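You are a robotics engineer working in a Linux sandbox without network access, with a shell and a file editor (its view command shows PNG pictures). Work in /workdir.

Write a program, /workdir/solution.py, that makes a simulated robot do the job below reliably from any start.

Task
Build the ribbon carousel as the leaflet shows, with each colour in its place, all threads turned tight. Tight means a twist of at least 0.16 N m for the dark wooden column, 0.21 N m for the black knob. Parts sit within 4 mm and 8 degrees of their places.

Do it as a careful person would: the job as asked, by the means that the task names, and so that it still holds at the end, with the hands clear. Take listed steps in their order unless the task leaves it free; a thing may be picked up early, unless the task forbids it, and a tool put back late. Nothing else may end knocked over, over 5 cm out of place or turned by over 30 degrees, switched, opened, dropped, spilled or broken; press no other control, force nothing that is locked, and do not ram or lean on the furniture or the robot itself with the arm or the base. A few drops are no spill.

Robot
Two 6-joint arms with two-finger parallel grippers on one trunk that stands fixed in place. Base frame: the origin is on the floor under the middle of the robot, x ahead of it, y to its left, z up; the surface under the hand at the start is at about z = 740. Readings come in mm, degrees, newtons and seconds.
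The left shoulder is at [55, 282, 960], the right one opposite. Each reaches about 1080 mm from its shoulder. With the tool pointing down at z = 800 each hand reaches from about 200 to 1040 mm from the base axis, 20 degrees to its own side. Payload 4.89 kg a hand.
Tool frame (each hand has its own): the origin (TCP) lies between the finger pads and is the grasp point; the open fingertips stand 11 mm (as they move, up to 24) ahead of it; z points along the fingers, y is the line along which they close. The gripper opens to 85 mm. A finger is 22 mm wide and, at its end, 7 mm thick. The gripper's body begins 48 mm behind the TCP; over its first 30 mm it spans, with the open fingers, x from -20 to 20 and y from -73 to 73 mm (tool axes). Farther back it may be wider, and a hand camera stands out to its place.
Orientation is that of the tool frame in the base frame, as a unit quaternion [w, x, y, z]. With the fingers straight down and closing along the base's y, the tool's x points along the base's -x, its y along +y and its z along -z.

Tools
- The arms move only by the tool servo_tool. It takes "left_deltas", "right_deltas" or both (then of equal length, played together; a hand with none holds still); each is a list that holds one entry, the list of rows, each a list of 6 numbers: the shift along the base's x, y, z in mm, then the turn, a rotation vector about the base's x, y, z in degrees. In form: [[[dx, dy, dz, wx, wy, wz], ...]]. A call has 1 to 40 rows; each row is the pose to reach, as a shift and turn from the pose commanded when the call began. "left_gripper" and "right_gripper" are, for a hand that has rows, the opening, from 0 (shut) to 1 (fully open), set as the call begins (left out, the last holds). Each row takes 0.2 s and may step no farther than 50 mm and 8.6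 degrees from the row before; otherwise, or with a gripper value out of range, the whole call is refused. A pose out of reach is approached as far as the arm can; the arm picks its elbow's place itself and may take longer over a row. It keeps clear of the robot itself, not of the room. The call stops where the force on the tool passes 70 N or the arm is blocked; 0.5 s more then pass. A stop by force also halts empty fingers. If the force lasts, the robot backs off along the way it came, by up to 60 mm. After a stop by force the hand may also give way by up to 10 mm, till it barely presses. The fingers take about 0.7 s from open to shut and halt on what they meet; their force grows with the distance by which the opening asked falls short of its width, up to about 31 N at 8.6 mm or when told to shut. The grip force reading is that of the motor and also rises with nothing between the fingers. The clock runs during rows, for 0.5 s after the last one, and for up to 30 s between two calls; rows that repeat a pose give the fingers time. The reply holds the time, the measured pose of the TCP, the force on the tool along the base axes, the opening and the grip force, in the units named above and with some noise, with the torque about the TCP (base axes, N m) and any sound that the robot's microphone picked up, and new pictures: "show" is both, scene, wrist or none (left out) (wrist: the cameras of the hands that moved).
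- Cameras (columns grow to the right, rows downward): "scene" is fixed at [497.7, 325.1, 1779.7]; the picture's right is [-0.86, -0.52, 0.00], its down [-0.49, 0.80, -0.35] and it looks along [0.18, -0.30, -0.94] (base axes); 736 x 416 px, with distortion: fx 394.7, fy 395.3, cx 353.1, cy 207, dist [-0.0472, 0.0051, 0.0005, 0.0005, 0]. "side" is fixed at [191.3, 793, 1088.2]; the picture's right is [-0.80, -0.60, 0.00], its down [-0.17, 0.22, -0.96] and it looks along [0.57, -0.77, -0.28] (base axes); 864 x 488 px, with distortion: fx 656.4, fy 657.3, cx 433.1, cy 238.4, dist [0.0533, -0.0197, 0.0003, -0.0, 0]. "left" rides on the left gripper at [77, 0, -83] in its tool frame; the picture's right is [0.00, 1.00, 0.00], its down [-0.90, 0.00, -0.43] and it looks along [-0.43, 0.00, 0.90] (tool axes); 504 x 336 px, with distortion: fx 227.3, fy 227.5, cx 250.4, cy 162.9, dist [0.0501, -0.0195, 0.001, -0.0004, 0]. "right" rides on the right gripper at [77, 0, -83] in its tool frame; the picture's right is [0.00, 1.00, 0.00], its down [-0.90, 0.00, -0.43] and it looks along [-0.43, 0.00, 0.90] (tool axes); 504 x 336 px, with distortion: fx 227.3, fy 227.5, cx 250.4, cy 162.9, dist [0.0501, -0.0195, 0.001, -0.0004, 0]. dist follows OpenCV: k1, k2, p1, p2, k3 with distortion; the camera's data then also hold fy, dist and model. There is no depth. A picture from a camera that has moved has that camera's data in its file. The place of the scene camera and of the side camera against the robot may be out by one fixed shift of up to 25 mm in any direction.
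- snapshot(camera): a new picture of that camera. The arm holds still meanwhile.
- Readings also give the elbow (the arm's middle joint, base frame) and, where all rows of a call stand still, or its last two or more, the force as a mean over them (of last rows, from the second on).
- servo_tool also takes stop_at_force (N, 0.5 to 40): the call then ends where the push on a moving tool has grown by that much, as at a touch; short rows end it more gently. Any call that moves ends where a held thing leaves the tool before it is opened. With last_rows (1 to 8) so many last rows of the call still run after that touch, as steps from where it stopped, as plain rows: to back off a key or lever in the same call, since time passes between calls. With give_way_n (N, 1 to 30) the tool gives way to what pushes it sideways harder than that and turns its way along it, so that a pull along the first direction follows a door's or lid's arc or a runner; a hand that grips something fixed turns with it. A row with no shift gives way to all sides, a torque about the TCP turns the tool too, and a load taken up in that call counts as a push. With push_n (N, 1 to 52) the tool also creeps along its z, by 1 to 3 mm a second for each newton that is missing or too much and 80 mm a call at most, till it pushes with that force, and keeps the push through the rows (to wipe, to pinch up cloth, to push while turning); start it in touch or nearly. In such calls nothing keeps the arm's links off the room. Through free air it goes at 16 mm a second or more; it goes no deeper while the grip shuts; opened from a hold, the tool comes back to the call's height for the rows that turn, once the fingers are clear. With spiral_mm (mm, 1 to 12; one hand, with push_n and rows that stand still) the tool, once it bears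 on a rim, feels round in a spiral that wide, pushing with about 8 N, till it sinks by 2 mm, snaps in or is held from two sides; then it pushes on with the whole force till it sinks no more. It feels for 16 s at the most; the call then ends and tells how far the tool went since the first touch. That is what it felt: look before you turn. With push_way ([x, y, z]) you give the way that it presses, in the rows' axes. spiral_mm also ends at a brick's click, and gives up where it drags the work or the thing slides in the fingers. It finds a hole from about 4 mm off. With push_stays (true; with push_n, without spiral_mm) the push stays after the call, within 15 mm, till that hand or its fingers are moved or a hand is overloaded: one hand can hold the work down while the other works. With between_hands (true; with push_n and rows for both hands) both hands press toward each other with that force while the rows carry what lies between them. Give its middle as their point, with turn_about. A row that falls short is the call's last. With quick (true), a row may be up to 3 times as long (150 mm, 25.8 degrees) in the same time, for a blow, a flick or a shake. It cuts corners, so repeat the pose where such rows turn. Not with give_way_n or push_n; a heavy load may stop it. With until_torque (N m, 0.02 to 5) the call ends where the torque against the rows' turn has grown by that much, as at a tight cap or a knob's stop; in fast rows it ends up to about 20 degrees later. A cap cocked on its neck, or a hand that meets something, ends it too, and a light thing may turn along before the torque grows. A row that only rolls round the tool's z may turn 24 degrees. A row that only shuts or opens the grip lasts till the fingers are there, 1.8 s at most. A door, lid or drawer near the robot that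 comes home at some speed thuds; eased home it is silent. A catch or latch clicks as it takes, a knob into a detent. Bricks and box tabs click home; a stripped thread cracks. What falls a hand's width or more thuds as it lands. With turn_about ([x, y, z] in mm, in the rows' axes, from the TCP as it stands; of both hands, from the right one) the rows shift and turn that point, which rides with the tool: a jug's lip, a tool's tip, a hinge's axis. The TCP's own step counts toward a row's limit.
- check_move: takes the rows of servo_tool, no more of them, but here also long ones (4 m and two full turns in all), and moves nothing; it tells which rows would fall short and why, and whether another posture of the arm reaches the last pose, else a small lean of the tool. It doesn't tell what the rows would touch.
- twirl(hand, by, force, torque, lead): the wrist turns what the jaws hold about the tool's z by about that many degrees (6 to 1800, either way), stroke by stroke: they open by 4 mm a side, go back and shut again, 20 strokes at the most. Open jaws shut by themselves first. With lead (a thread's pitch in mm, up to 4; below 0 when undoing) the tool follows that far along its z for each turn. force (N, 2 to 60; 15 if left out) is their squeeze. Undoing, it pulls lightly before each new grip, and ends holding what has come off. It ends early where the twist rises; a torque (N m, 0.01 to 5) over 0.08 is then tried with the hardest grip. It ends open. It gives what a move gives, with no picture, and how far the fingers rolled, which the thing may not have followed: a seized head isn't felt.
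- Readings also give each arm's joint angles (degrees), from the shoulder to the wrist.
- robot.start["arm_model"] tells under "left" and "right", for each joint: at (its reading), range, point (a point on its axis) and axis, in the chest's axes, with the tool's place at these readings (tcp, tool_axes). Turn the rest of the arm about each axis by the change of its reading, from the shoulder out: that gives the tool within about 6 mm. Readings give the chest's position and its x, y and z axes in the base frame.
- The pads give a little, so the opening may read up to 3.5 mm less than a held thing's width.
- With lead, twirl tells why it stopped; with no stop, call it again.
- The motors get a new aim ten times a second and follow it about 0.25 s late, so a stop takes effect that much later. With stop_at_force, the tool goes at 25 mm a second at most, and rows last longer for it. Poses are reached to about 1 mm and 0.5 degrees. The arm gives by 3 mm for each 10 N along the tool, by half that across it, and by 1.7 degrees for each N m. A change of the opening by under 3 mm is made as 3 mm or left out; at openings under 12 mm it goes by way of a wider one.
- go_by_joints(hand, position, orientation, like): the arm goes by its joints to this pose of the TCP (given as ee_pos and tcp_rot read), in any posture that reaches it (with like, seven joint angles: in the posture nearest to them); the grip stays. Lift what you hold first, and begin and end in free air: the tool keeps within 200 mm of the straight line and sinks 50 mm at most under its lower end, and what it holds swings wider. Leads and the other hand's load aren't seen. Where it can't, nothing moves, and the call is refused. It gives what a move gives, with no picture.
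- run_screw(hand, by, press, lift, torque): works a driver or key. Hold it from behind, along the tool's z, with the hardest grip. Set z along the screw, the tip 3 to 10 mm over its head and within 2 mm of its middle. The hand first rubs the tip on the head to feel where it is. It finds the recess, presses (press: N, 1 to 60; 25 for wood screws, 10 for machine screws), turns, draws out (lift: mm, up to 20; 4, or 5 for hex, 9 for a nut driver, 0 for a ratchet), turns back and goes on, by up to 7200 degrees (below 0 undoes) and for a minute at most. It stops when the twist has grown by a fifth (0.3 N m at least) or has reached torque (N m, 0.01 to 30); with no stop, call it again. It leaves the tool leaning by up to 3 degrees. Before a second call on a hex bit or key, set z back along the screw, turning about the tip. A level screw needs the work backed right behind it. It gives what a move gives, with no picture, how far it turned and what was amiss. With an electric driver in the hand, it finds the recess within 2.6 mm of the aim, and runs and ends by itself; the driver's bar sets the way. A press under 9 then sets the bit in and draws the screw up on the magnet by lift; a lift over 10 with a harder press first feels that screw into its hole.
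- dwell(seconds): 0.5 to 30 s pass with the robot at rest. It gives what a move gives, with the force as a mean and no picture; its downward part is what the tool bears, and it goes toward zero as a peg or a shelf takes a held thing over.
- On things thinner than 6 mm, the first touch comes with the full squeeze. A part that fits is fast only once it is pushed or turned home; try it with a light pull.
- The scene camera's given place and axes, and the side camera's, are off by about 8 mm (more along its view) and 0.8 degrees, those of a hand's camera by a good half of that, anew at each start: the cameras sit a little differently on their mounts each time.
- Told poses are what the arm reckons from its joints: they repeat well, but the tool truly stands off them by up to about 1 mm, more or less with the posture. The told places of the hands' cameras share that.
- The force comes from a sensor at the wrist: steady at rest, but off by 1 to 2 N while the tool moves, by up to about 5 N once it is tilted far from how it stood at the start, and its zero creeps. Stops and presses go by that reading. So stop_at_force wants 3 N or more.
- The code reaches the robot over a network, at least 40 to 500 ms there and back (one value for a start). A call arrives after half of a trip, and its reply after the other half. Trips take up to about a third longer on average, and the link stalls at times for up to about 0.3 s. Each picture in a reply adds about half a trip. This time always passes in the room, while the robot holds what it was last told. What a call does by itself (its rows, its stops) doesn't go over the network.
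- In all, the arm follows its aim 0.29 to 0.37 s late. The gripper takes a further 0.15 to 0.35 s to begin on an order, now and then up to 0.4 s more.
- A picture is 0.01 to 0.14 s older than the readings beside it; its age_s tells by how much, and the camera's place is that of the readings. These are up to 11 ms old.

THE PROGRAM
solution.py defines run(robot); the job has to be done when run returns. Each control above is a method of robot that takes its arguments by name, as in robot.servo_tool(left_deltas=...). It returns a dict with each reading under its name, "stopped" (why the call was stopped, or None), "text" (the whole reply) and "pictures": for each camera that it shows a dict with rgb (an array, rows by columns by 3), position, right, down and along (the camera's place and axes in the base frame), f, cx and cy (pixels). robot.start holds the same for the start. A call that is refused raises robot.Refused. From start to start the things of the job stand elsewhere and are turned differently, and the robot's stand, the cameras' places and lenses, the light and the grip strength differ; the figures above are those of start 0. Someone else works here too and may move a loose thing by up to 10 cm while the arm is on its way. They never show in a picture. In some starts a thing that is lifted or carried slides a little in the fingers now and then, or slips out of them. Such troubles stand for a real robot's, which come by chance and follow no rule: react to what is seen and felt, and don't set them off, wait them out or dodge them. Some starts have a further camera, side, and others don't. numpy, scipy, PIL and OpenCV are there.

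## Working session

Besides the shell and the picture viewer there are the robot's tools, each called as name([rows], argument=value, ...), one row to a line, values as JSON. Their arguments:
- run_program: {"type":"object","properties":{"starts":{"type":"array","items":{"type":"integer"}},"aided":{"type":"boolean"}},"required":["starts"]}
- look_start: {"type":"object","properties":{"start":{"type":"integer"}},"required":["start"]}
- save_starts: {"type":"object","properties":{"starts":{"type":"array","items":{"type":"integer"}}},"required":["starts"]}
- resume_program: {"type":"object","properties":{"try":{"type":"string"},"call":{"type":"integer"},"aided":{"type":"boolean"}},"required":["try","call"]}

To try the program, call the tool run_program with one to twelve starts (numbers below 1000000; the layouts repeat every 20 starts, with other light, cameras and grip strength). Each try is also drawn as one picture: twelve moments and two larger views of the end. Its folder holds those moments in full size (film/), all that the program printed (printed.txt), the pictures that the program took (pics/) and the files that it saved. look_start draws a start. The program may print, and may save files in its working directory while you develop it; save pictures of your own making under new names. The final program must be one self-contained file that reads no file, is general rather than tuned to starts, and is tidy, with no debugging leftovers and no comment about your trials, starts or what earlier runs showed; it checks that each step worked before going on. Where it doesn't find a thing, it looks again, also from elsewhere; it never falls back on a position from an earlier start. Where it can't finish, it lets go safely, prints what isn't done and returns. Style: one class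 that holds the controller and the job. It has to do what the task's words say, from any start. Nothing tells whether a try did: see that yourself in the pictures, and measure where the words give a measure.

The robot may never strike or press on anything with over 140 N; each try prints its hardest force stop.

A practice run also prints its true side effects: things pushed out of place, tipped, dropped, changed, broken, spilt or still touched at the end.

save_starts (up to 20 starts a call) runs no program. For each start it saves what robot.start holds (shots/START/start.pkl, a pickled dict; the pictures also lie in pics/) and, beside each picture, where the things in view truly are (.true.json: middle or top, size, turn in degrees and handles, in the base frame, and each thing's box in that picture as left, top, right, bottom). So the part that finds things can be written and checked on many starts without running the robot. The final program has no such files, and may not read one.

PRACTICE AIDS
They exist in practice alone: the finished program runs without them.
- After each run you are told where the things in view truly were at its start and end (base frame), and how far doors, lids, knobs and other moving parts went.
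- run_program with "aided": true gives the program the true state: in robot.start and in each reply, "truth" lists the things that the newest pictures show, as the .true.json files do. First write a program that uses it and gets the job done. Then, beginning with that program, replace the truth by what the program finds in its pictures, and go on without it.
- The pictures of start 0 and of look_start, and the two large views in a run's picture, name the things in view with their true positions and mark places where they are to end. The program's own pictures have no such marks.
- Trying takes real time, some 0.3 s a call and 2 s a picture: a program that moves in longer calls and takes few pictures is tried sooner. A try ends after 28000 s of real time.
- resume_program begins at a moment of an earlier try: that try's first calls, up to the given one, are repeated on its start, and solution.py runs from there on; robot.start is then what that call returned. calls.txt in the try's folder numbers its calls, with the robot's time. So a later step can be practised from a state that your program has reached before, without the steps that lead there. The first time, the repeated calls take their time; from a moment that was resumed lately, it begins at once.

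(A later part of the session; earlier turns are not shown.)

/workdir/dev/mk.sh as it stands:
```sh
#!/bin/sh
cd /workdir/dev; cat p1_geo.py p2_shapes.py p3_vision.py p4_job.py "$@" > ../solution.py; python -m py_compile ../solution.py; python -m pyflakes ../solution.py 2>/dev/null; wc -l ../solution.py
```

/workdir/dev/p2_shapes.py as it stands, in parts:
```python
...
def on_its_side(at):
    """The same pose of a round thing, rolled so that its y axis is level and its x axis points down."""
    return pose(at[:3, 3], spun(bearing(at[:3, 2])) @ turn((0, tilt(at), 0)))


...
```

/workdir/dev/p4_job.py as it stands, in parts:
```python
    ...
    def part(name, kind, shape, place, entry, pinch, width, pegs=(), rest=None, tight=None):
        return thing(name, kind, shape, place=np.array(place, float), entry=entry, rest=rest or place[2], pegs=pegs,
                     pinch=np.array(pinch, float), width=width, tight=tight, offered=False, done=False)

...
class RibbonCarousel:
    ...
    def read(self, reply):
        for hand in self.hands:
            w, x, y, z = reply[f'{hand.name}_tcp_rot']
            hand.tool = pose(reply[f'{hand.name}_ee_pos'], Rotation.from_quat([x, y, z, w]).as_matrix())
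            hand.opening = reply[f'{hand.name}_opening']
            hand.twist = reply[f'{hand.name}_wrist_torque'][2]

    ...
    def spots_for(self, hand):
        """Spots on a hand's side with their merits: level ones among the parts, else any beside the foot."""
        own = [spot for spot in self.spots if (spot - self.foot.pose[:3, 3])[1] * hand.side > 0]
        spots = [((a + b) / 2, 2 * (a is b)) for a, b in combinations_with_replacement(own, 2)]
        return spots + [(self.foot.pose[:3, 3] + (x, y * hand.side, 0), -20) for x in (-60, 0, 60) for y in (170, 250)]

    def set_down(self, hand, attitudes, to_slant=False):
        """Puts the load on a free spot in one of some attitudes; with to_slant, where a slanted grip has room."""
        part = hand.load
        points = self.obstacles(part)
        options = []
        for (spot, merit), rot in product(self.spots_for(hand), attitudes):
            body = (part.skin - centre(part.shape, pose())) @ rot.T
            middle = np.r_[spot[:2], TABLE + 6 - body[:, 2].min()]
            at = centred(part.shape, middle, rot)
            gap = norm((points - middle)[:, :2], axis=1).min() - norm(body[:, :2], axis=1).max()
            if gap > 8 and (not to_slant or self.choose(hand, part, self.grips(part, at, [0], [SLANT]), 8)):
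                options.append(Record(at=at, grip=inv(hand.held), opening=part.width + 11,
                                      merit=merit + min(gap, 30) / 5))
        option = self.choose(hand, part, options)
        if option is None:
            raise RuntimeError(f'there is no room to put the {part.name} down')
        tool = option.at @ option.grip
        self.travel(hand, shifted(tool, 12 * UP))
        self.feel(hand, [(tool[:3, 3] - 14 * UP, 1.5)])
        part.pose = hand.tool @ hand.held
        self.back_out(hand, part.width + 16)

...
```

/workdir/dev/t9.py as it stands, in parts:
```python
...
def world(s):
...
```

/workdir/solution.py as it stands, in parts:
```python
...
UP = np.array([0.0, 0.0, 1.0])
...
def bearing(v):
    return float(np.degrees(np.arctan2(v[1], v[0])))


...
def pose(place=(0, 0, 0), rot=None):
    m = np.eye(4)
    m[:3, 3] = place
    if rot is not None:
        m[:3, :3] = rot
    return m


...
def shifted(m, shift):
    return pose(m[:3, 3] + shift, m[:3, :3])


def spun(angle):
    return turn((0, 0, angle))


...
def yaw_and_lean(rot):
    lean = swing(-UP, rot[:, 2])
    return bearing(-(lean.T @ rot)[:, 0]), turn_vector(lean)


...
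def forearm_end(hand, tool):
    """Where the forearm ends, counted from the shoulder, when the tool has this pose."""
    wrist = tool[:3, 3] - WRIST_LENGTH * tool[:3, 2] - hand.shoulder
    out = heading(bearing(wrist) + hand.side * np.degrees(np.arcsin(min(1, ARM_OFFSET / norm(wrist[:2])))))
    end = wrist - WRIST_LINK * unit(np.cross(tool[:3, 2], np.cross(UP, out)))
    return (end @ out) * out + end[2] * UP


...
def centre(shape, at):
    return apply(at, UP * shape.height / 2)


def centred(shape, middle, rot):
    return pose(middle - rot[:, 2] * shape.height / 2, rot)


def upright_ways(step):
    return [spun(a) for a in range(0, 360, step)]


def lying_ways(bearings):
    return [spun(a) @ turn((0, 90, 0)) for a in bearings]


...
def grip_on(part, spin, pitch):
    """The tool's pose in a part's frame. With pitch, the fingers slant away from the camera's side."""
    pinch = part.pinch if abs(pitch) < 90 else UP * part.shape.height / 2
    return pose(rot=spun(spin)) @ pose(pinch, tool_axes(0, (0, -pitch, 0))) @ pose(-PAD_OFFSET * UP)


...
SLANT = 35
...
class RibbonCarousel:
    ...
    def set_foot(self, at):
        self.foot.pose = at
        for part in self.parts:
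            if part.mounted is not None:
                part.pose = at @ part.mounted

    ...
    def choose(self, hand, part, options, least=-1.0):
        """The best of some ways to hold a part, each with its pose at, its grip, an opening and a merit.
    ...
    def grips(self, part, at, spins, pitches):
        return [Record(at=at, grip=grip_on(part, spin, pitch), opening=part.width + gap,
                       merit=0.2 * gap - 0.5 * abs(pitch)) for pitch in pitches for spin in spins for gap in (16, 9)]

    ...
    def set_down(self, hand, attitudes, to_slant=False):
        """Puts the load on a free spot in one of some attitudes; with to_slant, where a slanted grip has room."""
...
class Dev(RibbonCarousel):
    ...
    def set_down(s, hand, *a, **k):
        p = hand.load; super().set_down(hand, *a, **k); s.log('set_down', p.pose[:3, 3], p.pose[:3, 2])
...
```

```bash
cd /workdir/dev && python t9.py && cat > t12.py <<'E'
from t9 import *
import solution as S
class Stop(Exception): pass
def plan_down(c,h,p,grip,att,slant=False):
    h.load,h.held=p,inv(grip); got=[]
    def travel(hand,goal,opening=None): got.append(goal); raise Stop
    c.travel=travel
    try: c.set_down(h,att,slant)
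    except Stop: t=shifted(got[0],-12*UP); h.load=None; return t@inv(grip),t
    except RuntimeError: h.load=None; return None,None
def d(h,t): return 'none' if t is None else '(%.0f,%.0f) y%.0f l%.0f f%.0f'%(*t[:2,3],yaw_and_lean(t[:3,:3])[0],norm(yaw_and_lean(t[:3,:3])[1]),forearm_end(h,t)[1]+h.shoulder[1])
for s in range(20):
    c=world(s); t0=time.time(); k=c.parts[-1]; h=c.right; out=[]
    for p in c.parts[:-2]: p.mounted=pose(p.place)
    c.set_foot(c.foot.pose); cv=c.parts[-2]
    out.append('cover '+d(h,plan_down(c,h,cv,grip_on(cv,0,0),upright_ways(20))[1]))
    cv.mounted=pose(cv.place); c.set_foot(c.foot.pose)
    out.append('up '+d(h,plan_down(c,h,k,grip_on(k,0,0),upright_ways(20))[1]))
    out.append('slant '+d(h,plan_down(c,h,k,grip_on(k,0,35),upright_ways(20))[1]))
    m=centre(k.shape,k.pose); bad=[]
    for b in range(0,360,45):
        k.pose=centred(k.shape,m+3*UP,lying_ways([b])[0])
        o=c.choose(h,k,c.grips(k,k.pose,[0],[SLANT]),5)
        if o: bad.append('s'); continue
        o=c.choose(h,k,c.grips(k,k.pose,(0,180),(90,-90)))
        ly=lying_ways(range(-60,61,20)); at,t=plan_down(c,h,k,o.grip,ly+[r@spun(180) for r in ly],True)
        bad.append('%.0f'%bearing(at[:3,2]) if at is not None else 'X')
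    print(s,' | '.join(out),' '.join(bad),'%.0fs'%(time.time()-t0))
E
python t12.py
```

```text
0 1.4s back sp p12 r10/10 y-1; cover p0 r9/4 y-1
1 1.2s 
2 1.5s 
3 1.4s 
4 2.1s 
5 2.1s 
6 2.0s blue sp p12 r10/10 y-16; orange  p12 r10/10 y-16; green s p12 r10/10 y-1
7 2.1s 
8 1.7s dark wo p12 r10/10 y-3; back sp p24 r10/10 y-3; left sp p12 r10/10 y-3
9 2.4s 
10 2.2s 
11 1.8s 
12 1.7s 
13 1.9s 
14 2.0s 
15 2.2s 
16 1.9s left sp p12 r10/10 y10; purple  p12 r10/10 y-50
17 2.3s 
18 1.5s 
19 2.2s 
0 cover (681,-179) y-0 l0 f-327 | up (652,-213) y-0 l0 f-357 | slant (645,-213) y-0 l35 f-358 s s s -60 -60 -60 0 0 2s
1 cover (672,-260) y-0 l0 f-398 | up (653,-299) y-0 l0 f-430 | slant (646,-299) y-0 l35 f-430 0 0 -60 -60 -60 -60 0 s 3s
2 cover (633,-171) y-0 l0 f-321 | up (608,-274) y-0 l0 f-410 | slant (601,-274) y-0 l35 f-410 s 0 -60 -60 -60 -60 0 0 3s
3 cover (692,-90) y-0 l0 f-246 | up (595,-275) y-0 l0 f-410 | slant (588,-275) y-0 l35 f-411 s 0 60 60 60 60 s s 2s
4 cover (681,-236) y-0 l0 f-377 | up (649,-262) y-0 l0 f-399 | slant (642,-262) y-0 l35 f-400 0 0 -60 -60 -60 -60 0 0 4s
5 cover (621,-79) y-0 l0 f-238 | up (590,-221) y-0 l0 f-365 | slant (583,-221) y-0 l35 f-366 s 0 -60 -60 -60 -60 0 s 3s
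6 cover (881,-205) y-0 l0 f-347 | up (696,-356) y-0 l0 f-478 | slant (689,-356) y-0 l35 f-476 20 20 X X X X 20 s 3s
7 cover none | up (591,-324) y-0 l0 f-450 | slant (584,-324) y-0 l35 f-449 0 s s X X X 0 0 3s
8 cover (746,-167) y-0 l0 f-315 | up (701,-210) y-0 l0 f-354 | slant (694,-210) y-0 l35 f-354 -40 -40 -60 -60 -60 -60 -40 -40 3s
9 cover (583,-157) y-0 l0 f-310 | up (548,-224) y-0 l0 f-369 | slant (541,-224) y-0 l35 f-370 s 0 -60 -60 -60 -60 0 0 3s
10 cover none | up (595,-325) y-0 l0 f-451 | slant (588,-325) y-0 l35 f-449 0 0 X X X X 0 0 3s
11 cover (648,-168) y-0 l0 f-318 | up (645,-225) y-0 l0 f-368 | slant (638,-225) y-0 l35 f-368 0 0 -60 -60 -60 -60 s s 2s
12 cover none | up (584,-220) y-0 l0 f-365 | slant (577,-220) y-0 l35 f-365 s 0 -60 -60 -60 -60 s s 2s
13 cover (694,-150) y-0 l0 f-301 | up (650,-197) y-0 l0 f-344 | slant (643,-197) y-0 l35 f-344 0 0 -60 -60 -60 -60 s s 2s
14 cover (571,-169) y-0 l0 f-321 | up (601,-201) y-0 l0 f-348 | slant (594,-201) y-0 l35 f-348 0 0 -60 -60 -60 -60 s s 3s
15 cover (544,-146) y-0 l0 f-301 | up (545,-225) y-0 l0 f-370 | slant (538,-225) y-0 l35 f-371 0 0 -60 -60 -60 -60 0 0 3s
16 cover (743,-267) y-0 l0 f-403 | up (717,-309) y-0 l0 f-439 | slant (710,-309) y-0 l35 f-439 -40 -40 -40 -60 -60 -60 -60 s 2s
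17 cover (688,-94) y-0 l0 f-250 | up (601,-263) y-0 l0 f-401 | slant (594,-263) y-0 l35 f-401 s 0 60 60 60 60 s s 3s
18 cover (669,-77) y-0 l0 f-235 | up (603,-221) y-0 l0 f-365 | slant (596,-221) y-0 l35 f-366 0 s -60 -60 -60 -60 0 0 3s
19 cover (597,-200) y-0 l0 f-347 | up (561,-242) y-0 l0 f-384 | slant (554,-242) y-0 l35 f-384 s 0 s -60 -60 -60 0 0 3s
```

```bash
cd /workdir/dev && cat > ed.py <<'E'
def edit(f, *pairs):
    s=open(f).read()
    for a,b in pairs:
        assert s.count(a)==1,(f,s.count(a),a)
        s=s.replace(a,b)
    open(f,'w').write(s)
E
python - <<'E'
from ed import edit
edit('p4_job.py',
('''        """Puts the load on a free spot in one of some attitudes; with to_slant, where a slanted grip has room."""
''','''        """Puts the load on a free spot in one of some attitudes, or else back where it was.

        With to_slant, it prefers a spot where a slanted grip has room.
        """
'''),
('''        options = []
        for (spot, merit)''','''        poses = [(part.pose, -50)]
        for (spot, merit)'''),
('''            if gap > 8 and (not to_slant or self.choose(hand, part, self.grips(part, at, [0], [SLANT]), 8)):
                options.append(Record(at=at, grip=inv(hand.held), opening=part.width + 11,
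                                      merit=merit + min(gap, 30) / 5))
        option = self.choose(hand, part, options)
''','''            if gap > 8:
                roomy = to_slant and self.choose(hand, part, self.grips(part, at, [0], [SLANT]), 8) is not None
                poses.append((at, merit + min(gap, 30) / 5 + 12 * roomy))
        option = self.choose(hand, part, [Record(at=at, grip=inv(hand.held), opening=part.width + 11, merit=merit)
                                          for at, merit in poses])
'''))
edit('t12.py',("""        o=c.choose(h,k,c.grips(k,k.pose,[0],[SLANT]),5)
        if o: bad.append('s'); continue
        o=c.choose(h,k,c.grips(k,k.pose,(0,180),(90,-90)))
        ly=lying_ways(range(-60,61,20)); at,t=plan_down(c,h,k,o.grip,ly+[r@spun(180) for r in ly],True)
        bad.append('%.0f'%bearing(at[:3,2]) if at is not None else 'X')
""","""        n=0
        while n<4 and not c.choose(h,k,c.grips(k,k.pose,[0],[SLANT]),5):
            o=c.choose(h,k,c.grips(k,k.pose,(0,180),(90,-90)))
            ly=lying_ways(range(-60,61,20)); at,t=plan_down(c,h,k,o.grip,ly+[r@spun(180) for r in ly],True); k.pose=on_its_side(at); n+=1
        bad.append(str(n))
"""),("print(s,' | '.join(out),","print(s,out[0],"))
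E
./mk.sh p9_dev.py; python t12.py
```

```text
1322 ../solution.py
0 cover (681,-179) y-0 l0 f-327 0 0 0 1 1 1 1 1 3s
1 cover (672,-260) y-0 l0 f-398 1 1 2 2 2 2 1 0 5s
2 cover (633,-171) y-0 l0 f-321 0 1 2 2 2 2 1 1 4s
3 cover (692,-90) y-0 l0 f-246 0 1 1 1 1 1 0 0 3s
4 cover (681,-236) y-0 l0 f-377 1 1 2 2 2 2 1 1 5s
5 cover (621,-79) y-0 l0 f-238 0 1 1 1 1 1 1 0 3s
6 cover (881,-205) y-0 l0 f-347 1 1 2 2 2 2 1 0 5s
7 cover (754,-272) y2 l0 f-408 1 0 0 2 2 2 1 1 4s
8 cover (746,-167) y-0 l0 f-315 1 1 1 1 1 1 1 1 4s
9 cover (583,-157) y-0 l0 f-310 0 1 1 1 1 1 1 1 4s
10 cover (760,-280) y-0 l0 f-414 1 1 2 2 2 2 1 1 4s
11 cover (648,-168) y-0 l0 f-318 1 1 1 1 1 1 0 0 3s
12 cover (749,-178) y-1 l0 f-325 0 1 1 1 1 1 0 0 3s
13 cover (694,-150) y-0 l0 f-301 1 1 1 1 1 1 0 0 3s
14 cover (571,-169) y-0 l0 f-321 1 1 1 1 1 1 0 0 3s
15 cover (544,-146) y-0 l0 f-301 1 1 1 1 1 1 1 1 4s
16 cover (743,-267) y-0 l0 f-403 4 4 4 4 4 4 4 0 11s
17 cover (688,-94) y-0 l0 f-250 0 1 1 1 1 1 0 0 3s
18 cover (669,-77) y-0 l0 f-235 1 0 1 1 1 1 1 1 2s
19 cover (597,-200) y-0 l0 f-347 0 1 0 2 2 2 1 1 3s
```

```bash
cd /workdir/dev && python - <<'E'
from ed import edit
edit('p4_job.py',
("+ 12 * roomy","+ 30 * roomy"),
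('''        return spots + [(self.foot.pose[:3, 3] + (x, y * hand.side, 0), -20) for x in (-60, 0, 60) for y in (170, 250)]
''','''        beside = product((-110, -50, 10, 70), (170 * hand.side, 250 * hand.side), [0])
        return spots + [(self.foot.pose[:3, 3] + shift, -20) for shift in beside]
'''))
E
./mk.sh p9_dev.py; python t12.py | awk '{print $1,$7,$8,$9,$10,$11,$12,$13,$14,$15}' | paste - - 
```

```text
1323 ../solution.py
0 0 0 0 1 1 1 1 1 3s	1 1 1 1 1 1 1 1 0 4s
2 0 1 1 1 1 1 1 1 3s	3 0 1 1 1 1 1 0 0 3s
4 1 1 1 1 1 1 1 1 4s	5 0 1 1 1 1 1 1 0 4s
6 1 1 2 2 2 2 1 0 6s	7 1 0 0 2 2 2 1 1 4s
8 1 1 1 1 1 1 1 1 4s	9 0 1 1 1 1 1 1 1 4s
10 1 1 2 2 2 2 1 1 4s	11 1 1 1 1 1 1 0 0 2s
12 0 1 1 1 1 1 0 0 2s	13 1 1 1 1 1 1 0 0 2s
14 1 1 1 1 1 1 0 0 3s	15 1 1 1 1 1 1 1 1 4s
16 1 1 1 1 1 1 1 0 3s	17 0 1 1 1 1 1 0 0 3s
18 1 0 1 1 1 1 1 1 2s	19 0 1 0 1 1 1 1 1 2s
```

run_program(starts=[81,82,83,84,85,87,91,92,94,97,98,99], aided=true)

```text
start 81: the program ran to its end; ended at 1001 s after 584 calls; force stops 0; side effects: none; picture: runs/015_start81/film.png
truly, at the start (base frame, mm): carousel foot middle [702.0, -9.0, 758.0], turned -135.0 degrees; wooden spindle middle [592.0, -378.0, 807.0], turned -91.0 degrees; wooden spindle middle [667.0, -379.0, 807.0], turned -91.0 degrees; wooden spindle middle [742.0, -380.0, 807.0], turned -91.0 degrees; purple ribbon spool middle [533.0, 214.0, 766.0], turned 129.0 degrees; yellow ribbon spool middle [658.0, 328.0, 765.0], turned -1.0 degrees; red ribbon spool middle [707.0, 238.0, 761.0], turned -92.0 degrees; teal ribbon spool middle [576.0, 400.0, 760.0], turned -120.0 degrees; pink ribbon spool middle [657.0, 401.0, 756.0], turned -106.0 degrees; blue ribbon spool middle [733.0, 349.0, 761.0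], turned 148.0 degrees; orange ribbon spool middle [788.0, 246.0, 760.0], turned -113.0 degrees; green ribbon spool middle [637.0, 240.0, 756.0], turned 163.0 degrees; three-armed cover middle [803.0, -256.0, 760.0], turned -91.0 degrees; dark wooden column middle [653.0, -299.0, 808.0], turned -91.0 degrees; black knob middle [564.0, -194.0, 758.0], turned -178.0 degrees; ribbon spool board middle [710.0, 320.0, 743.0], turned -92.0 degrees
truly, at the end (base frame, mm): carousel foot middle [702.0, -8.0, 758.0], turned -136.0 degrees; wooden spindle middle [650.0, -18.0, 821.0], turned -102.0 degrees; wooden spindle middle [738.0, -48.0, 821.0], turned -95.0 degrees; wooden spindle middle [720.0, 44.0, 821.0], turned -102.0 degrees; purple ribbon spool middle [739.0, -47.0, 797.0], turned 116.0 degrees; yellow ribbon spool middle [738.0, -48.0, 837.0], turned -1.0 degrees; red ribbon spool middle [718.0, 44.0, 791.0], turned -47.0 degrees; teal ribbon spool middle [719.0, 44.0, 820.0], turned -75.0 degrees; pink ribbon spool middle [720.0, 43.0, 844.0], turned -76.0 degrees; blue ribbon spool middle [650.0, -19.0, 791.0], turned 147.0 degrees; orange ribbon spool middle [650.0, -19.0, 821.0], turned -114.0 degrees; green ribbon spool middle [650.0, -17.0, 844.0], turned 163.0 degrees; three-armed cover middle [708.0, 5.0, 869.0], turned -22.0 degrees; dark wooden column middle [702.0, -8.0, 823.0], turned -92.0 degrees; black knob middle [702.0, -8.0, 886.0], turned 103.0 degrees; closet door middle [577.0, -716.0, 1056.0], slid to 880.0 (shut 0.0, open 880.0)
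truly, parts that move: closet door slides from 0 (shut) to 880 (open) mm: 880 at the start, 880 to 880 on the way, 880 at the end
The carousel is built.

start 82: the program ran to its end; ended at 1084 s after 600 calls; force stops 0; side effects: none; picture: runs/015_start82/film.png
truly, at the start (base frame, mm): carousel foot middle [663.0, -1.0, 758.0], turned 87.0 degrees; wooden spindle middle [542.0, -350.0, 807.0], turned -94.0 degrees; wooden spindle middle [617.0, -355.0, 807.0], turned -94.0 degrees; wooden spindle middle [692.0, -361.0, 807.0], turned -94.0 degrees; purple ribbon spool middle [564.0, 313.0, 767.0], turned 28.0 degrees; yellow ribbon spool middle [738.0, 278.0, 765.0], turned 75.0 degrees; red ribbon spool middle [644.0, 297.0, 761.0], turned -28.0 degrees; teal ribbon spool middle [481.0, 412.0, 758.0], turned 117.0 degrees; pink ribbon spool middle [629.0, 462.0, 756.0], turned -80.0 degrees; blue ribbon spool middle [655.0, 365.0, 761.0], turned -90.0 degrees; orange ribbon spool middle [760.0, 365.0, 760.0], turned -90.0 degrees; green ribbon spool middle [539.0, 235.0, 755.0], turned -177.0 degrees; three-armed cover middle [759.0, -240.0, 760.0], turned -94.0 degrees; dark wooden column middle [608.0, -274.0, 808.0], turned -94.0 degrees; black knob middle [655.0, -284.0, 758.0], turned 142.0 degrees; carousel parts board middle [668.0, -269.0, 751.0], turned -94.0 degrees
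truly, at the end (base frame, mm): carousel foot middle [663.0, -1.0, 758.0], turned 87.0 degrees; wooden spindle middle [693.0, 44.0, 821.0], turned -83.0 degrees; wooden spindle middle [688.0, -49.0, 821.0], turned -114.0 degrees; wooden spindle middle [610.0, 2.0, 821.0], turned -105.0 degrees; purple ribbon spool middle [610.0, 1.0, 797.0], turned 24.0 degrees; yellow ribbon spool middle [610.0, 1.0, 837.0], turned 72.0 degrees; red ribbon spool middle [688.0, -50.0, 791.0], turned -61.0 degrees; teal ribbon spool middle [689.0, -49.0, 820.0], turned 84.0 degrees; pink ribbon spool middle [688.0, -50.0, 844.0], turned -98.0 degrees; blue ribbon spool middle [693.0, 44.0, 791.0], turned -108.0 degrees; orange ribbon spool middle [693.0, 44.0, 820.0], turned -78.0 degrees; green ribbon spool middle [693.0, 44.0, 844.0], turned -165.0 degrees; three-armed cover middle [671.0, 10.0, 869.0], turned -33.0 degrees; dark wooden column middle [663.0, -1.0, 823.0], turned -98.0 degrees; black knob middle [663.0, -1.0, 886.0], turned 133.0 degrees; closet door middle [527.0, -666.0, 1056.0], slid to 880.0 (shut 0.0, open 880.0)
truly, parts that move: closet door slides from 0 (shut) to 880 (open) mm: 880 at the start, 880 to 880 on the way, 880 at the end
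The carousel is built.

start 83: the program ran to its end; ended at 1109 s after 578 calls; force stops 0; side effects: none; picture: runs/015_start83/film.png
truly, at the start (base frame, mm): carousel foot middle [602.0, 80.0, 758.0], turned -32.0 degrees; wooden spindle middle [535.0, -355.0, 807.0], turned -90.0 degrees; wooden spindle middle [610.0, -355.0, 807.0], turned -90.0 degrees; wooden spindle middle [685.0, -355.0, 807.0], turned -90.0 degrees; purple ribbon spool middle [550.0, 364.0, 767.0], turned -89.0 degrees; yellow ribbon spool middle [692.0, 431.0, 765.0], turned 88.0 degrees; red ribbon spool middle [754.0, 301.0, 761.0], turned -74.0 degrees; teal ribbon spool middle [548.0, 446.0, 760.0], turned -89.0 degrees; pink ribbon spool middle [625.0, 468.0, 756.0], turned 90.0 degrees; blue ribbon spool middle [671.0, 321.0, 761.0], turned 151.0 degrees; orange ribbon spool middle [763.0, 381.0, 760.0], turned 180.0 degrees; green ribbon spool middle [538.0, 266.0, 756.0], turned 62.0 degrees; three-armed cover middle [744.0, -230.0, 760.0], turned -90.0 degrees; dark wooden column middle [595.0, -275.0, 808.0], turned -90.0 degrees; black knob middle [539.0, -127.0, 755.0], turned -165.0 degrees; ribbon spool board middle [655.0, 366.0, 743.0], turned -89.0 degrees
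truly, at the end (base frame, mm): carousel foot middle [603.0, 79.0, 758.0], turned -33.0 degrees; wooden spindle middle [549.0, 85.0, 821.0], turned -89.0 degrees; wooden spindle middle [625.0, 31.0, 821.0], turned -93.0 degrees; wooden spindle middle [634.0, 124.0, 821.0], turned -89.0 degrees; purple ribbon spool middle [633.0, 124.0, 797.0], turned -77.0 degrees; yellow ribbon spool middle [635.0, 123.0, 837.0], turned 99.0 degrees; red ribbon spool middle [548.0, 84.0, 791.0], turned -92.0 degrees; teal ribbon spool middle [549.0, 84.0, 820.0], turned -85.0 degrees; pink ribbon spool middle [550.0, 86.0, 844.0], turned 87.0 degrees; blue ribbon spool middle [626.0, 31.0, 791.0], turned 132.0 degrees; orange ribbon spool middle [626.0, 31.0, 820.0], turned 146.0 degrees; green ribbon spool middle [624.0, 30.0, 844.0], turned 43.0 degrees; three-armed cover middle [608.0, 67.0, 869.0], turned -159.0 degrees; dark wooden column middle [603.0, 79.0, 823.0], turned -93.0 degrees; black knob middle [603.0, 79.0, 886.0], turned 172.0 degrees; closet door middle [527.0, -666.0, 1056.0], slid to 880.0 (shut 0.0, open 880.0)
truly, parts that move: closet door slides from 0 (shut) to 880 (open) mm: 880 at the start, 880 to 880 on the way, 880 at the end
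The carousel is built.

start 84: the program ran to its end; ended at 1254 s after 600 calls; force stops 0; side effects: none; picture: runs/015_start84/film.png
truly, at the start (base frame, mm): carousel foot middle [651.0, 14.0, 758.0], turned 34.0 degrees; wooden spindle middle [587.0, -342.0, 807.0], turned -91.0 degrees; wooden spindle middle [662.0, -343.0, 807.0], turned -91.0 degrees; wooden spindle middle [737.0, -344.0, 807.0], turned -91.0 degrees; purple ribbon spool middle [623.0, 272.0, 767.0], turned -22.0 degrees; yellow ribbon spool middle [807.0, 422.0, 765.0], turned -13.0 degrees; red ribbon spool middle [701.0, 289.0, 761.0], turned -88.0 degrees; teal ribbon spool middle [574.0, 481.0, 760.0], turned 72.0 degrees; pink ribbon spool middle [657.0, 462.0, 756.0], turned 137.0 degrees; blue ribbon spool middle [698.0, 371.0, 761.0], turned -88.0 degrees; orange ribbon spool middle [769.0, 349.0, 760.0], turned -179.0 degrees; green ribbon spool middle [529.0, 312.0, 755.0], turned 98.0 degrees; three-armed cover middle [798.0, -220.0, 760.0], turned -91.0 degrees; dark wooden column middle [649.0, -262.0, 808.0], turned -91.0 degrees; black knob middle [798.0, -321.0, 758.0], turned 129.0 degrees; ribbon spool board middle [698.0, 371.0, 743.0], turned -88.0 degrees
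truly, at the end (base frame, mm): carousel foot middle [650.0, 14.0, 758.0], turned 34.0 degrees; wooden spindle middle [704.0, 16.0, 821.0], turned -87.0 degrees; wooden spindle middle [622.0, 60.0, 821.0], turned -101.0 degrees; wooden spindle middle [625.0, -33.0, 821.0], turned -72.0 degrees; purple ribbon spool middle [621.0, 60.0, 797.0], turned -32.0 degrees; yellow ribbon spool middle [622.0, 61.0, 837.0], turned -25.0 degrees; red ribbon spool middle [626.0, -33.0, 791.0], turned -60.0 degrees; teal ribbon spool middle [626.0, -33.0, 820.0], turned 108.0 degrees; pink ribbon spool middle [625.0, -33.0, 844.0], turned 155.0 degrees; blue ribbon spool middle [704.0, 18.0, 791.0], turned -84.0 degrees; orange ribbon spool middle [704.0, 17.0, 820.0], turned -176.0 degrees; green ribbon spool middle [705.0, 16.0, 844.0], turned 101.0 degrees; three-armed cover middle [644.0, 3.0, 869.0], turned 149.0 degrees; dark wooden column middle [650.0, 14.0, 823.0], turned -96.0 degrees; black knob middle [650.0, 14.0, 886.0], turned 126.0 degrees; closet door middle [577.0, -666.0, 1056.0], slid to 880.0 (shut 0.0, open 880.0)
truly, parts that move: closet door slides from 0 (shut) to 880 (open) mm: 880 at the start, 880 to 880 on the way, 880 at the end
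Trouble: the dark wooden column left the fingers.
The carousel is built.

start 85: the program ran to its end; ended at 1017 s after 594 calls; force stops 0; side effects: none; picture: runs/015_start85/film.png
truly, at the start (base frame, mm): carousel foot middle [651.0, 91.0, 758.0], turned -59.0 degrees; wooden spindle middle [539.0, -307.0, 807.0], turned -84.0 degrees; wooden spindle middle [613.0, -299.0, 807.0], turned -84.0 degrees; wooden spindle middle [688.0, -291.0, 807.0], turned -84.0 degrees; purple ribbon spool middle [533.0, 350.0, 767.0], turned 94.0 degrees; yellow ribbon spool middle [766.0, 500.0, 765.0], turned -84.0 degrees; red ribbon spool middle [679.0, 325.0, 761.0], turned -84.0 degrees; teal ribbon spool middle [500.0, 493.0, 760.0], turned -173.0 degrees; pink ribbon spool middle [628.0, 429.0, 756.0], turned -83.0 degrees; blue ribbon spool middle [707.0, 420.0, 761.0], turned 106.0 degrees; orange ribbon spool middle [747.0, 356.0, 760.0], turned 104.0 degrees; green ribbon spool middle [609.0, 322.0, 756.0], turned 142.0 degrees; three-armed cover middle [734.0, -161.0, 760.0], turned -84.0 degrees; dark wooden column middle [590.0, -221.0, 808.0], turned -84.0 degrees; black knob middle [529.0, -226.0, 758.0], turned 147.0 degrees; carousel parts board middle [649.0, -205.0, 751.0], turned -84.0 degrees
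truly, at the end (base frame, mm): carousel foot middle [651.0, 91.0, 758.0], turned -60.0 degrees; wooden spindle middle [604.0, 117.0, 821.0], turned -81.0 degrees; wooden spindle middle [652.0, 37.0, 821.0], turned -84.0 degrees; wooden spindle middle [697.0, 119.0, 821.0], turned -82.0 degrees; purple ribbon spool middle [698.0, 119.0, 797.0], turned 98.0 degrees; yellow ribbon spool middle [698.0, 119.0, 837.0], turned -84.0 degrees; red ribbon spool middle [604.0, 118.0, 791.0], turned -82.0 degrees; teal ribbon spool middle [604.0, 117.0, 820.0], turned -173.0 degrees; pink ribbon spool middle [604.0, 117.0, 844.0], turned -82.0 degrees; blue ribbon spool middle [651.0, 37.0, 791.0], turned 57.0 degrees; orange ribbon spool middle [652.0, 37.0, 820.0], turned 44.0 degrees; green ribbon spool middle [652.0, 37.0, 844.0], turned 94.0 degrees; three-armed cover middle [651.0, 78.0, 869.0], turned -179.0 degrees; dark wooden column middle [651.0, 91.0, 823.0], turned -84.0 degrees; black knob middle [651.0, 91.0, 886.0], turned 134.0 degrees; closet door middle [527.0, -616.0, 1056.0], slid to 880.0 (shut 0.0, open 880.0)
truly, parts that move: closet door slides from 0 (shut) to 880 (open) mm: 880 at the start, 880 to 880 on the way, 880 at the end
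The carousel is built.

start 87: the program ran to its end; ended at 1056 s after 608 calls; force stops 0; side effects: none; picture: runs/015_start87/film.png
truly, at the start (base frame, mm): carousel foot middle [712.0, -48.0, 758.0], turned 22.0 degrees; wooden spindle middle [534.0, -406.0, 807.0], turned -88.0 degrees; wooden spindle middle [609.0, -403.0, 807.0], turned -88.0 degrees; wooden spindle middle [684.0, -400.0, 807.0], turned -88.0 degrees; purple ribbon spool middle [570.0, 307.0, 767.0], turned -21.0 degrees; yellow ribbon spool middle [755.0, 408.0, 765.0], turned -86.0 degrees; red ribbon spool middle [684.0, 244.0, 761.0], turned 154.0 degrees; teal ribbon spool middle [477.0, 380.0, 758.0], turned 75.0 degrees; pink ribbon spool middle [662.0, 414.0, 756.0], turned -132.0 degrees; blue ribbon spool middle [662.0, 337.0, 761.0], turned -91.0 degrees; orange ribbon spool middle [766.0, 268.0, 760.0], turned 11.0 degrees; green ribbon spool middle [586.0, 205.0, 756.0], turned -106.0 degrees; three-armed cover middle [738.0, -273.0, 760.0], turned -88.0 degrees; dark wooden column middle [591.0, -324.0, 808.0], turned -88.0 degrees; black knob middle [464.0, -451.0, 756.0], turned -59.0 degrees; carousel parts board middle [650.0, -311.0, 751.0], turned -88.0 degrees
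truly, at the end (base frame, mm): carousel foot middle [711.0, -48.0, 758.0], turned 22.0 degrees; wooden spindle middle [678.0, -91.0, 821.0], turned -79.0 degrees; wooden spindle middle [765.0, -56.0, 821.0], turned -79.0 degrees; wooden spindle middle [692.0, 2.0, 821.0], turned -66.0 degrees; purple ribbon spool middle [691.0, 2.0, 797.0], turned -56.0 degrees; yellow ribbon spool middle [692.0, 1.0, 837.0], turned -109.0 degrees; red ribbon spool middle [678.0, -91.0, 791.0], turned 177.0 degrees; teal ribbon spool middle [679.0, -91.0, 820.0], turned 96.0 degrees; pink ribbon spool middle [678.0, -91.0, 844.0], turned -125.0 degrees; blue ribbon spool middle [764.0, -56.0, 791.0], turned -115.0 degrees; orange ribbon spool middle [765.0, -56.0, 820.0], turned 21.0 degrees; green ribbon spool middle [765.0, -56.0, 844.0], turned -113.0 degrees; three-armed cover middle [725.0, -51.0, 869.0], turned -100.0 degrees; dark wooden column middle [711.0, -48.0, 823.0], turned -81.0 degrees; black knob middle [711.0, -48.0, 886.0], turned 139.0 degrees; closet door middle [527.0, -716.0, 1056.0], slid to 880.0 (shut 0.0, open 880.0)
truly, parts that move: closet door slides from 0 (shut) to 880 (open) mm: 880 at the start, 880 to 880 on the way, 880 at the end
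The carousel is built.

start 91: the program ran to its end; ended at 1191 s after 578 calls; force stops 0; side effects: none; picture: runs/015_start91/film.png
truly, at the start (base frame, mm): carousel foot middle [678.0, 82.0, 758.0], turned -110.0 degrees; wooden spindle middle [585.0, -305.0, 807.0], turned -90.0 degrees; wooden spindle middle [660.0, -305.0, 807.0], turned -90.0 degrees; wooden spindle middle [735.0, -305.0, 807.0], turned -90.0 degrees; purple ribbon spool middle [565.0, 328.0, 767.0], turned -39.0 degrees; yellow ribbon spool middle [745.0, 511.0, 765.0], turned 28.0 degrees; red ribbon spool middle [664.0, 335.0, 761.0], turned -168.0 degrees; teal ribbon spool middle [572.0, 531.0, 760.0], turned 7.0 degrees; pink ribbon spool middle [803.0, 345.0, 756.0], turned 52.0 degrees; blue ribbon spool middle [716.0, 418.0, 761.0], turned -141.0 degrees; orange ribbon spool middle [788.0, 433.0, 760.0], turned 179.0 degrees; green ribbon spool middle [654.0, 532.0, 756.0], turned 31.0 degrees; three-armed cover middle [794.0, -180.0, 760.0], turned -90.0 degrees; dark wooden column middle [645.0, -225.0, 808.0], turned -90.0 degrees; black knob middle [576.0, -64.0, 755.0], turned -167.0 degrees; ribbon spool board middle [701.0, 418.0, 743.0], turned -92.0 degrees
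truly, at the end (base frame, mm): carousel foot middle [678.0, 82.0, 758.0], turned -110.0 degrees; wooden spindle middle [634.0, 50.0, 821.0], turned -99.0 degrees; wooden spindle middle [672.0, 135.0, 821.0], turned -77.0 degrees; wooden spindle middle [727.0, 60.0, 821.0], turned -100.0 degrees; purple ribbon spool middle [728.0, 61.0, 798.0], turned -46.0 degrees; yellow ribbon spool middle [727.0, 59.0, 838.0], turned 22.0 degrees; red ribbon spool middle [671.0, 136.0, 792.0], turned 144.0 degrees; teal ribbon spool middle [672.0, 135.0, 821.0], turned -28.0 degrees; pink ribbon spool middle [674.0, 135.0, 844.0], turned 17.0 degrees; blue ribbon spool middle [636.0, 48.0, 792.0], turned -144.0 degrees; orange ribbon spool middle [634.0, 50.0, 821.0], turned -171.0 degrees; green ribbon spool middle [633.0, 51.0, 845.0], turned 25.0 degrees; three-armed cover middle [677.0, 95.0, 869.0], turned 2.0 degrees; dark wooden column middle [678.0, 82.0, 823.0], turned -96.0 degrees; black knob middle [678.0, 82.0, 886.0], turned 28.0 degrees; closet door middle [577.0, -616.0, 1056.0], slid to 880.0 (shut 0.0, open 880.0)
truly, parts that move: closet door slides from 0 (shut) to 880 (open) mm: 880 at the start, 880 to 880 on the way, 880 at the end
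The carousel is built.

start 92: the program ran to its end; ended at 1046 s after 610 calls; force stops 0; side effects: none; picture: runs/015_start92/film.png
truly, at the start (base frame, mm): carousel foot middle [615.0, 48.0, 758.0], turned -175.0 degrees; wooden spindle middle [522.0, -299.0, 807.0], turned -91.0 degrees; wooden spindle middle [597.0, -300.0, 807.0], turned -91.0 degrees; wooden spindle middle [672.0, -302.0, 807.0], turned -91.0 degrees; purple ribbon spool middle [584.0, 433.0, 767.0], turned -95.0 degrees; yellow ribbon spool middle [764.0, 510.0, 765.0], turned -123.0 degrees; red ribbon spool middle [607.0, 329.0, 761.0], turned 140.0 degrees; teal ribbon spool middle [544.0, 533.0, 760.0], turned 2.0 degrees; pink ribbon spool middle [652.0, 483.0, 756.0], turned -177.0 degrees; blue ribbon spool middle [655.0, 415.0, 761.0], turned -90.0 degrees; orange ribbon spool middle [730.0, 361.0, 760.0], turned 47.0 degrees; green ribbon spool middle [509.0, 335.0, 756.0], turned -86.0 degrees; three-armed cover middle [733.0, -178.0, 760.0], turned -91.0 degrees; dark wooden column middle [584.0, -220.0, 808.0], turned -91.0 degrees; black knob middle [567.0, -169.0, 758.0], turned 43.0 degrees; ribbon spool board middle [655.0, 415.0, 743.0], turned -90.0 degrees
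truly, at the end (base frame, mm): carousel foot middle [615.0, 49.0, 758.0], turned -175.0 degrees; wooden spindle middle [659.0, 79.0, 821.0], turned -87.0 degrees; wooden spindle middle [566.0, 72.0, 821.0], turned -97.0 degrees; wooden spindle middle [619.0, -5.0, 821.0], turned -86.0 degrees; purple ribbon spool middle [620.0, -5.0, 797.0], turned -146.0 degrees; yellow ribbon spool middle [620.0, -5.0, 837.0], turned -169.0 degrees; red ribbon spool middle [659.0, 80.0, 791.0], turned 143.0 degrees; teal ribbon spool middle [660.0, 80.0, 820.0], turned 7.0 degrees; pink ribbon spool middle [659.0, 80.0, 844.0], turned -173.0 degrees; blue ribbon spool middle [566.0, 72.0, 791.0], turned -41.0 degrees; orange ribbon spool middle [566.0, 73.0, 820.0], turned 51.0 degrees; green ribbon spool middle [566.0, 73.0, 844.0], turned -81.0 degrees; three-armed cover middle [626.0, 56.0, 869.0], turned -56.0 degrees; dark wooden column middle [615.0, 49.0, 823.0], turned -93.0 degrees; black knob middle [615.0, 49.0, 886.0], turned 35.0 degrees; closet door middle [527.0, -616.0, 1056.0], slid to 880.0 (shut 0.0, open 880.0)
truly, parts that move: closet door slides from 0 (shut) to 880 (open) mm: 880 at the start, 880 to 880 on the way, 880 at the end
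The carousel is built.

start 94: the program ran to its end; ended at 1048 s after 597 calls; force stops 0; side effects: none; picture: runs/015_start94/film.png
truly, at the start (base frame, mm): carousel foot middle [601.0, 81.0, 758.0], turned -41.0 degrees; wooden spindle middle [539.0, -279.0, 807.0], turned -91.0 degrees; wooden spindle middle [614.0, -281.0, 807.0], turned -91.0 degrees; wooden spindle middle [689.0, -283.0, 807.0], turned -91.0 degrees; purple ribbon spool middle [491.0, 457.0, 767.0], turned 20.0 degrees; yellow ribbon spool middle [742.0, 338.0, 765.0], turned 77.0 degrees; red ribbon spool middle [655.0, 333.0, 761.0], turned -90.0 degrees; teal ribbon spool middle [719.0, 548.0, 759.0], turned -96.0 degrees; pink ribbon spool middle [621.0, 486.0, 756.0], turned -54.0 degrees; blue ribbon spool middle [655.0, 415.0, 761.0], turned -90.0 degrees; orange ribbon spool middle [727.0, 473.0, 760.0], turned -147.0 degrees; green ribbon spool middle [534.0, 285.0, 755.0], turned 115.0 degrees; three-armed cover middle [751.0, -159.0, 760.0], turned -91.0 degrees; dark wooden column middle [601.0, -201.0, 808.0], turned -91.0 degrees; black knob middle [628.0, -102.0, 758.0], turned -5.0 degrees; ribbon spool board middle [655.0, 415.0, 743.0], turned -90.0 degrees
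truly, at the end (base frame, mm): carousel foot middle [601.0, 81.0, 758.0], turned -41.0 degrees; wooden spindle middle [616.0, 29.0, 821.0], turned -75.0 degrees; wooden spindle middle [549.0, 94.0, 821.0], turned -98.0 degrees; wooden spindle middle [638.0, 120.0, 821.0], turned -98.0 degrees; purple ribbon spool middle [638.0, 121.0, 797.0], turned 19.0 degrees; yellow ribbon spool middle [639.0, 120.0, 837.0], turned 81.0 degrees; red ribbon spool middle [548.0, 93.0, 791.0], turned -43.0 degrees; teal ribbon spool middle [549.0, 94.0, 820.0], turned -127.0 degrees; pink ribbon spool middle [549.0, 95.0, 844.0], turned -51.0 degrees; blue ribbon spool middle [616.0, 29.0, 792.0], turned -132.0 degrees; orange ribbon spool middle [616.0, 29.0, 821.0], turned -176.0 degrees; green ribbon spool middle [615.0, 29.0, 844.0], turned 87.0 degrees; three-armed cover middle [611.0, 91.0, 869.0], turned -48.0 degrees; dark wooden column middle [601.0, 81.0, 823.0], turned -88.0 degrees; black knob middle [601.0, 81.0, 886.0], turned -8.0 degrees; closet door middle [527.0, -616.0, 1056.0], slid to 880.0 (shut 0.0, open 880.0)
truly, parts that move: closet door slides from 0 (shut) to 880 (open) mm: 880 at the start, 880 to 880 on the way, 880 at the end
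Trouble: the fingers did not get round the red spool.
The carousel is built.

start 97: the program ran to its end; ended at 955 s after 565 calls; force stops 0; side effects: none; picture: runs/015_start97/film.png
truly, at the start (base frame, mm): carousel foot middle [598.0, 76.0, 758.0], turned 59.0 degrees; wooden spindle middle [548.0, -348.0, 807.0], turned -85.0 degrees; wooden spindle middle [623.0, -341.0, 807.0], turned -85.0 degrees; wooden spindle middle [697.0, -335.0, 807.0], turned -85.0 degrees; purple ribbon spool middle [569.0, 384.0, 767.0], turned 145.0 degrees; yellow ribbon spool middle [723.0, 460.0, 765.0], turned 58.0 degrees; red ribbon spool middle [623.0, 275.0, 761.0], turned -69.0 degrees; teal ribbon spool middle [567.0, 461.0, 760.0], turned 2.0 degrees; pink ribbon spool middle [646.0, 444.0, 756.0], turned -178.0 degrees; blue ribbon spool middle [665.0, 357.0, 761.0], turned -92.0 degrees; orange ribbon spool middle [768.0, 306.0, 760.0], turned 71.0 degrees; green ribbon spool middle [487.0, 259.0, 754.0], turned -118.0 degrees; three-armed cover middle [745.0, -206.0, 760.0], turned -85.0 degrees; dark wooden column middle [601.0, -263.0, 808.0], turned -85.0 degrees; black knob middle [508.0, -141.0, 758.0], turned -22.0 degrees; carousel parts board middle [660.0, -248.0, 751.0], turned -85.0 degrees
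truly, at the end (base frame, mm): carousel foot middle [598.0, 76.0, 758.0], turned 59.0 degrees; wooden spindle middle [596.0, 22.0, 821.0], turned -87.0 degrees; wooden spindle middle [553.0, 106.0, 821.0], turned -87.0 degrees; wooden spindle middle [646.0, 101.0, 821.0], turned -87.0 degrees; purple ribbon spool middle [552.0, 104.0, 797.0], turned 114.0 degrees; yellow ribbon spool middle [553.0, 105.0, 837.0], turned 58.0 degrees; red ribbon spool middle [597.0, 22.0, 791.0], turned -117.0 degrees; teal ribbon spool middle [596.0, 22.0, 820.0], turned -43.0 degrees; pink ribbon spool middle [596.0, 23.0, 844.0], turned -134.0 degrees; blue ribbon spool middle [646.0, 102.0, 791.0], turned -93.0 degrees; orange ribbon spool middle [646.0, 102.0, 820.0], turned 85.0 degrees; green ribbon spool middle [646.0, 101.0, 844.0], turned -109.0 degrees; three-armed cover middle [611.0, 82.0, 869.0], turned -65.0 degrees; dark wooden column middle [598.0, 76.0, 823.0], turned -86.0 degrees; black knob middle [598.0, 76.0, 886.0], turned -29.0 degrees; closet door middle [527.0, -666.0, 1056.0], slid to 880.0 (shut 0.0, open 880.0)
truly, parts that move: closet door slides from 0 (shut) to 880 (open) mm: 880 at the start, 880 to 880 on the way, 880 at the end
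The carousel is built.

start 98: the program ran to its end; ended at 1104 s after 589 calls; force stops 0; side effects: none; picture: runs/015_start98/film.png
truly, at the start (base frame, mm): carousel foot middle [699.0, 93.0, 758.0], turned -110.0 degrees; wooden spindle middle [539.0, -298.0, 807.0], turned -93.0 degrees; wooden spindle middle [614.0, -301.0, 807.0], turned -93.0 degrees; wooden spindle middle [688.0, -305.0, 807.0], turned -93.0 degrees; purple ribbon spool middle [539.0, 460.0, 767.0], turned 2.0 degrees; yellow ribbon spool middle [711.0, 489.0, 765.0], turned 87.0 degrees; red ribbon spool middle [723.0, 325.0, 761.0], turned 3.0 degrees; teal ribbon spool middle [555.0, 526.0, 760.0], turned -92.0 degrees; pink ribbon spool middle [625.0, 527.0, 756.0], turned -160.0 degrees; blue ribbon spool middle [638.0, 420.0, 761.0], turned 69.0 degrees; orange ribbon spool middle [753.0, 416.0, 760.0], turned 136.0 degrees; green ribbon spool middle [565.0, 286.0, 755.0], turned 69.0 degrees; three-armed cover middle [753.0, -183.0, 760.0], turned -93.0 degrees; dark wooden column middle [603.0, -221.0, 808.0], turned -93.0 degrees; black knob middle [489.0, -343.0, 752.0], turned 124.0 degrees; ribbon spool board middle [667.0, 416.0, 743.0], turned -92.0 degrees
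truly, at the end (base frame, mm): carousel foot middle [699.0, 93.0, 758.0], turned -110.0 degrees; wooden spindle middle [749.0, 72.0, 821.0], turned -99.0 degrees; wooden spindle middle [656.0, 61.0, 821.0], turned -99.0 degrees; wooden spindle middle [692.0, 147.0, 821.0], turned -77.0 degrees; purple ribbon spool middle [749.0, 74.0, 797.0], turned -33.0 degrees; yellow ribbon spool middle [749.0, 72.0, 837.0], turned 81.0 degrees; red ribbon spool middle [691.0, 146.0, 791.0], turned -32.0 degrees; teal ribbon spool middle [692.0, 147.0, 820.0], turned -142.0 degrees; pink ribbon spool middle [693.0, 147.0, 844.0], turned 165.0 degrees; blue ribbon spool middle [657.0, 59.0, 791.0], turned 114.0 degrees; orange ribbon spool middle [656.0, 61.0, 820.0], turned 145.0 degrees; green ribbon spool middle [655.0, 61.0, 844.0], turned 64.0 degrees; three-armed cover middle [711.0, 88.0, 869.0], turned -116.0 degrees; dark wooden column middle [699.0, 93.0, 823.0], turned -99.0 degrees; black knob middle [699.0, 93.0, 886.0], turned 107.0 degrees; closet door middle [527.0, -616.0, 1056.0], slid to 880.0 (shut 0.0, open 880.0)
truly, parts that move: closet door slides from 0 (shut) to 880 (open) mm: 880 at the start, 880 to 880 on the way, 880 at the end
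Trouble: the blue spool has moved.
The carousel is built.

start 99: the program ran to its end; ended at 1287 s after 639 calls; force stops 0; side effects: none; picture: runs/015_start99/film.png
truly, at the start (base frame, mm): carousel foot middle [627.0, 50.0, 758.0], turned 149.0 degrees; wooden spindle middle [507.0, -326.0, 807.0], turned -86.0 degrees; wooden spindle middle [582.0, -320.0, 807.0], turned -86.0 degrees; wooden spindle middle [657.0, -315.0, 807.0], turned -86.0 degrees; purple ribbon spool middle [526.0, 464.0, 767.0], turned 22.0 degrees; yellow ribbon spool middle [625.0, 373.0, 765.0], turned -90.0 degrees; red ribbon spool middle [705.0, 291.0, 761.0], turned -51.0 degrees; teal ribbon spool middle [444.0, 472.0, 760.0], turned 54.0 degrees; pink ribbon spool middle [605.0, 447.0, 756.0], turned -90.0 degrees; blue ribbon spool middle [585.0, 287.0, 761.0], turned -117.0 degrees; orange ribbon spool middle [702.0, 396.0, 760.0], turned 178.0 degrees; green ribbon spool middle [452.0, 273.0, 756.0], turned 134.0 degrees; three-armed cover middle [706.0, -186.0, 760.0], turned -86.0 degrees; dark wooden column middle [561.0, -242.0, 808.0], turned -86.0 degrees; black knob middle [434.0, -316.0, 755.0], turned 93.0 degrees; ribbon spool board middle [605.0, 365.0, 743.0], turned -90.0 degrees
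truly, at the end (base frame, mm): carousel foot middle [627.0, 50.0, 758.0], turned 149.0 degrees; wooden spindle middle [598.0, 5.0, 821.0], turned -70.0 degrees; wooden spindle middle [681.0, 48.0, 821.0], turned -87.0 degrees; wooden spindle middle [603.0, 99.0, 821.0], turned -104.0 degrees; purple ribbon spool middle [599.0, 5.0, 797.0], turned 33.0 degrees; yellow ribbon spool middle [598.0, 5.0, 837.0], turned -77.0 degrees; red ribbon spool middle [681.0, 49.0, 791.0], turned -50.0 degrees; teal ribbon spool middle [681.0, 48.0, 820.0], turned 52.0 degrees; pink ribbon spool middle [681.0, 48.0, 844.0], turned -91.0 degrees; blue ribbon spool middle [603.0, 98.0, 791.0], turned -147.0 degrees; orange ribbon spool middle [603.0, 98.0, 820.0], turned 148.0 degrees; green ribbon spool middle [603.0, 99.0, 844.0], turned 118.0 degrees; three-armed cover middle [641.0, 50.0, 869.0], turned -95.0 degrees; dark wooden column middle [627.0, 50.0, 823.0], turned -87.0 degrees; black knob middle [627.0, 50.0, 886.0], turned -65.0 degrees; closet door middle [477.0, -666.0, 1056.0], slid to 880.0 (shut 0.0, open 880.0)
truly, parts that move: closet door slides from 0 (shut) to 880 (open) mm: 880 at the start, 880 to 880 on the way, 880 at the end
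Trouble: the orange spool has moved.
The carousel is built.
```

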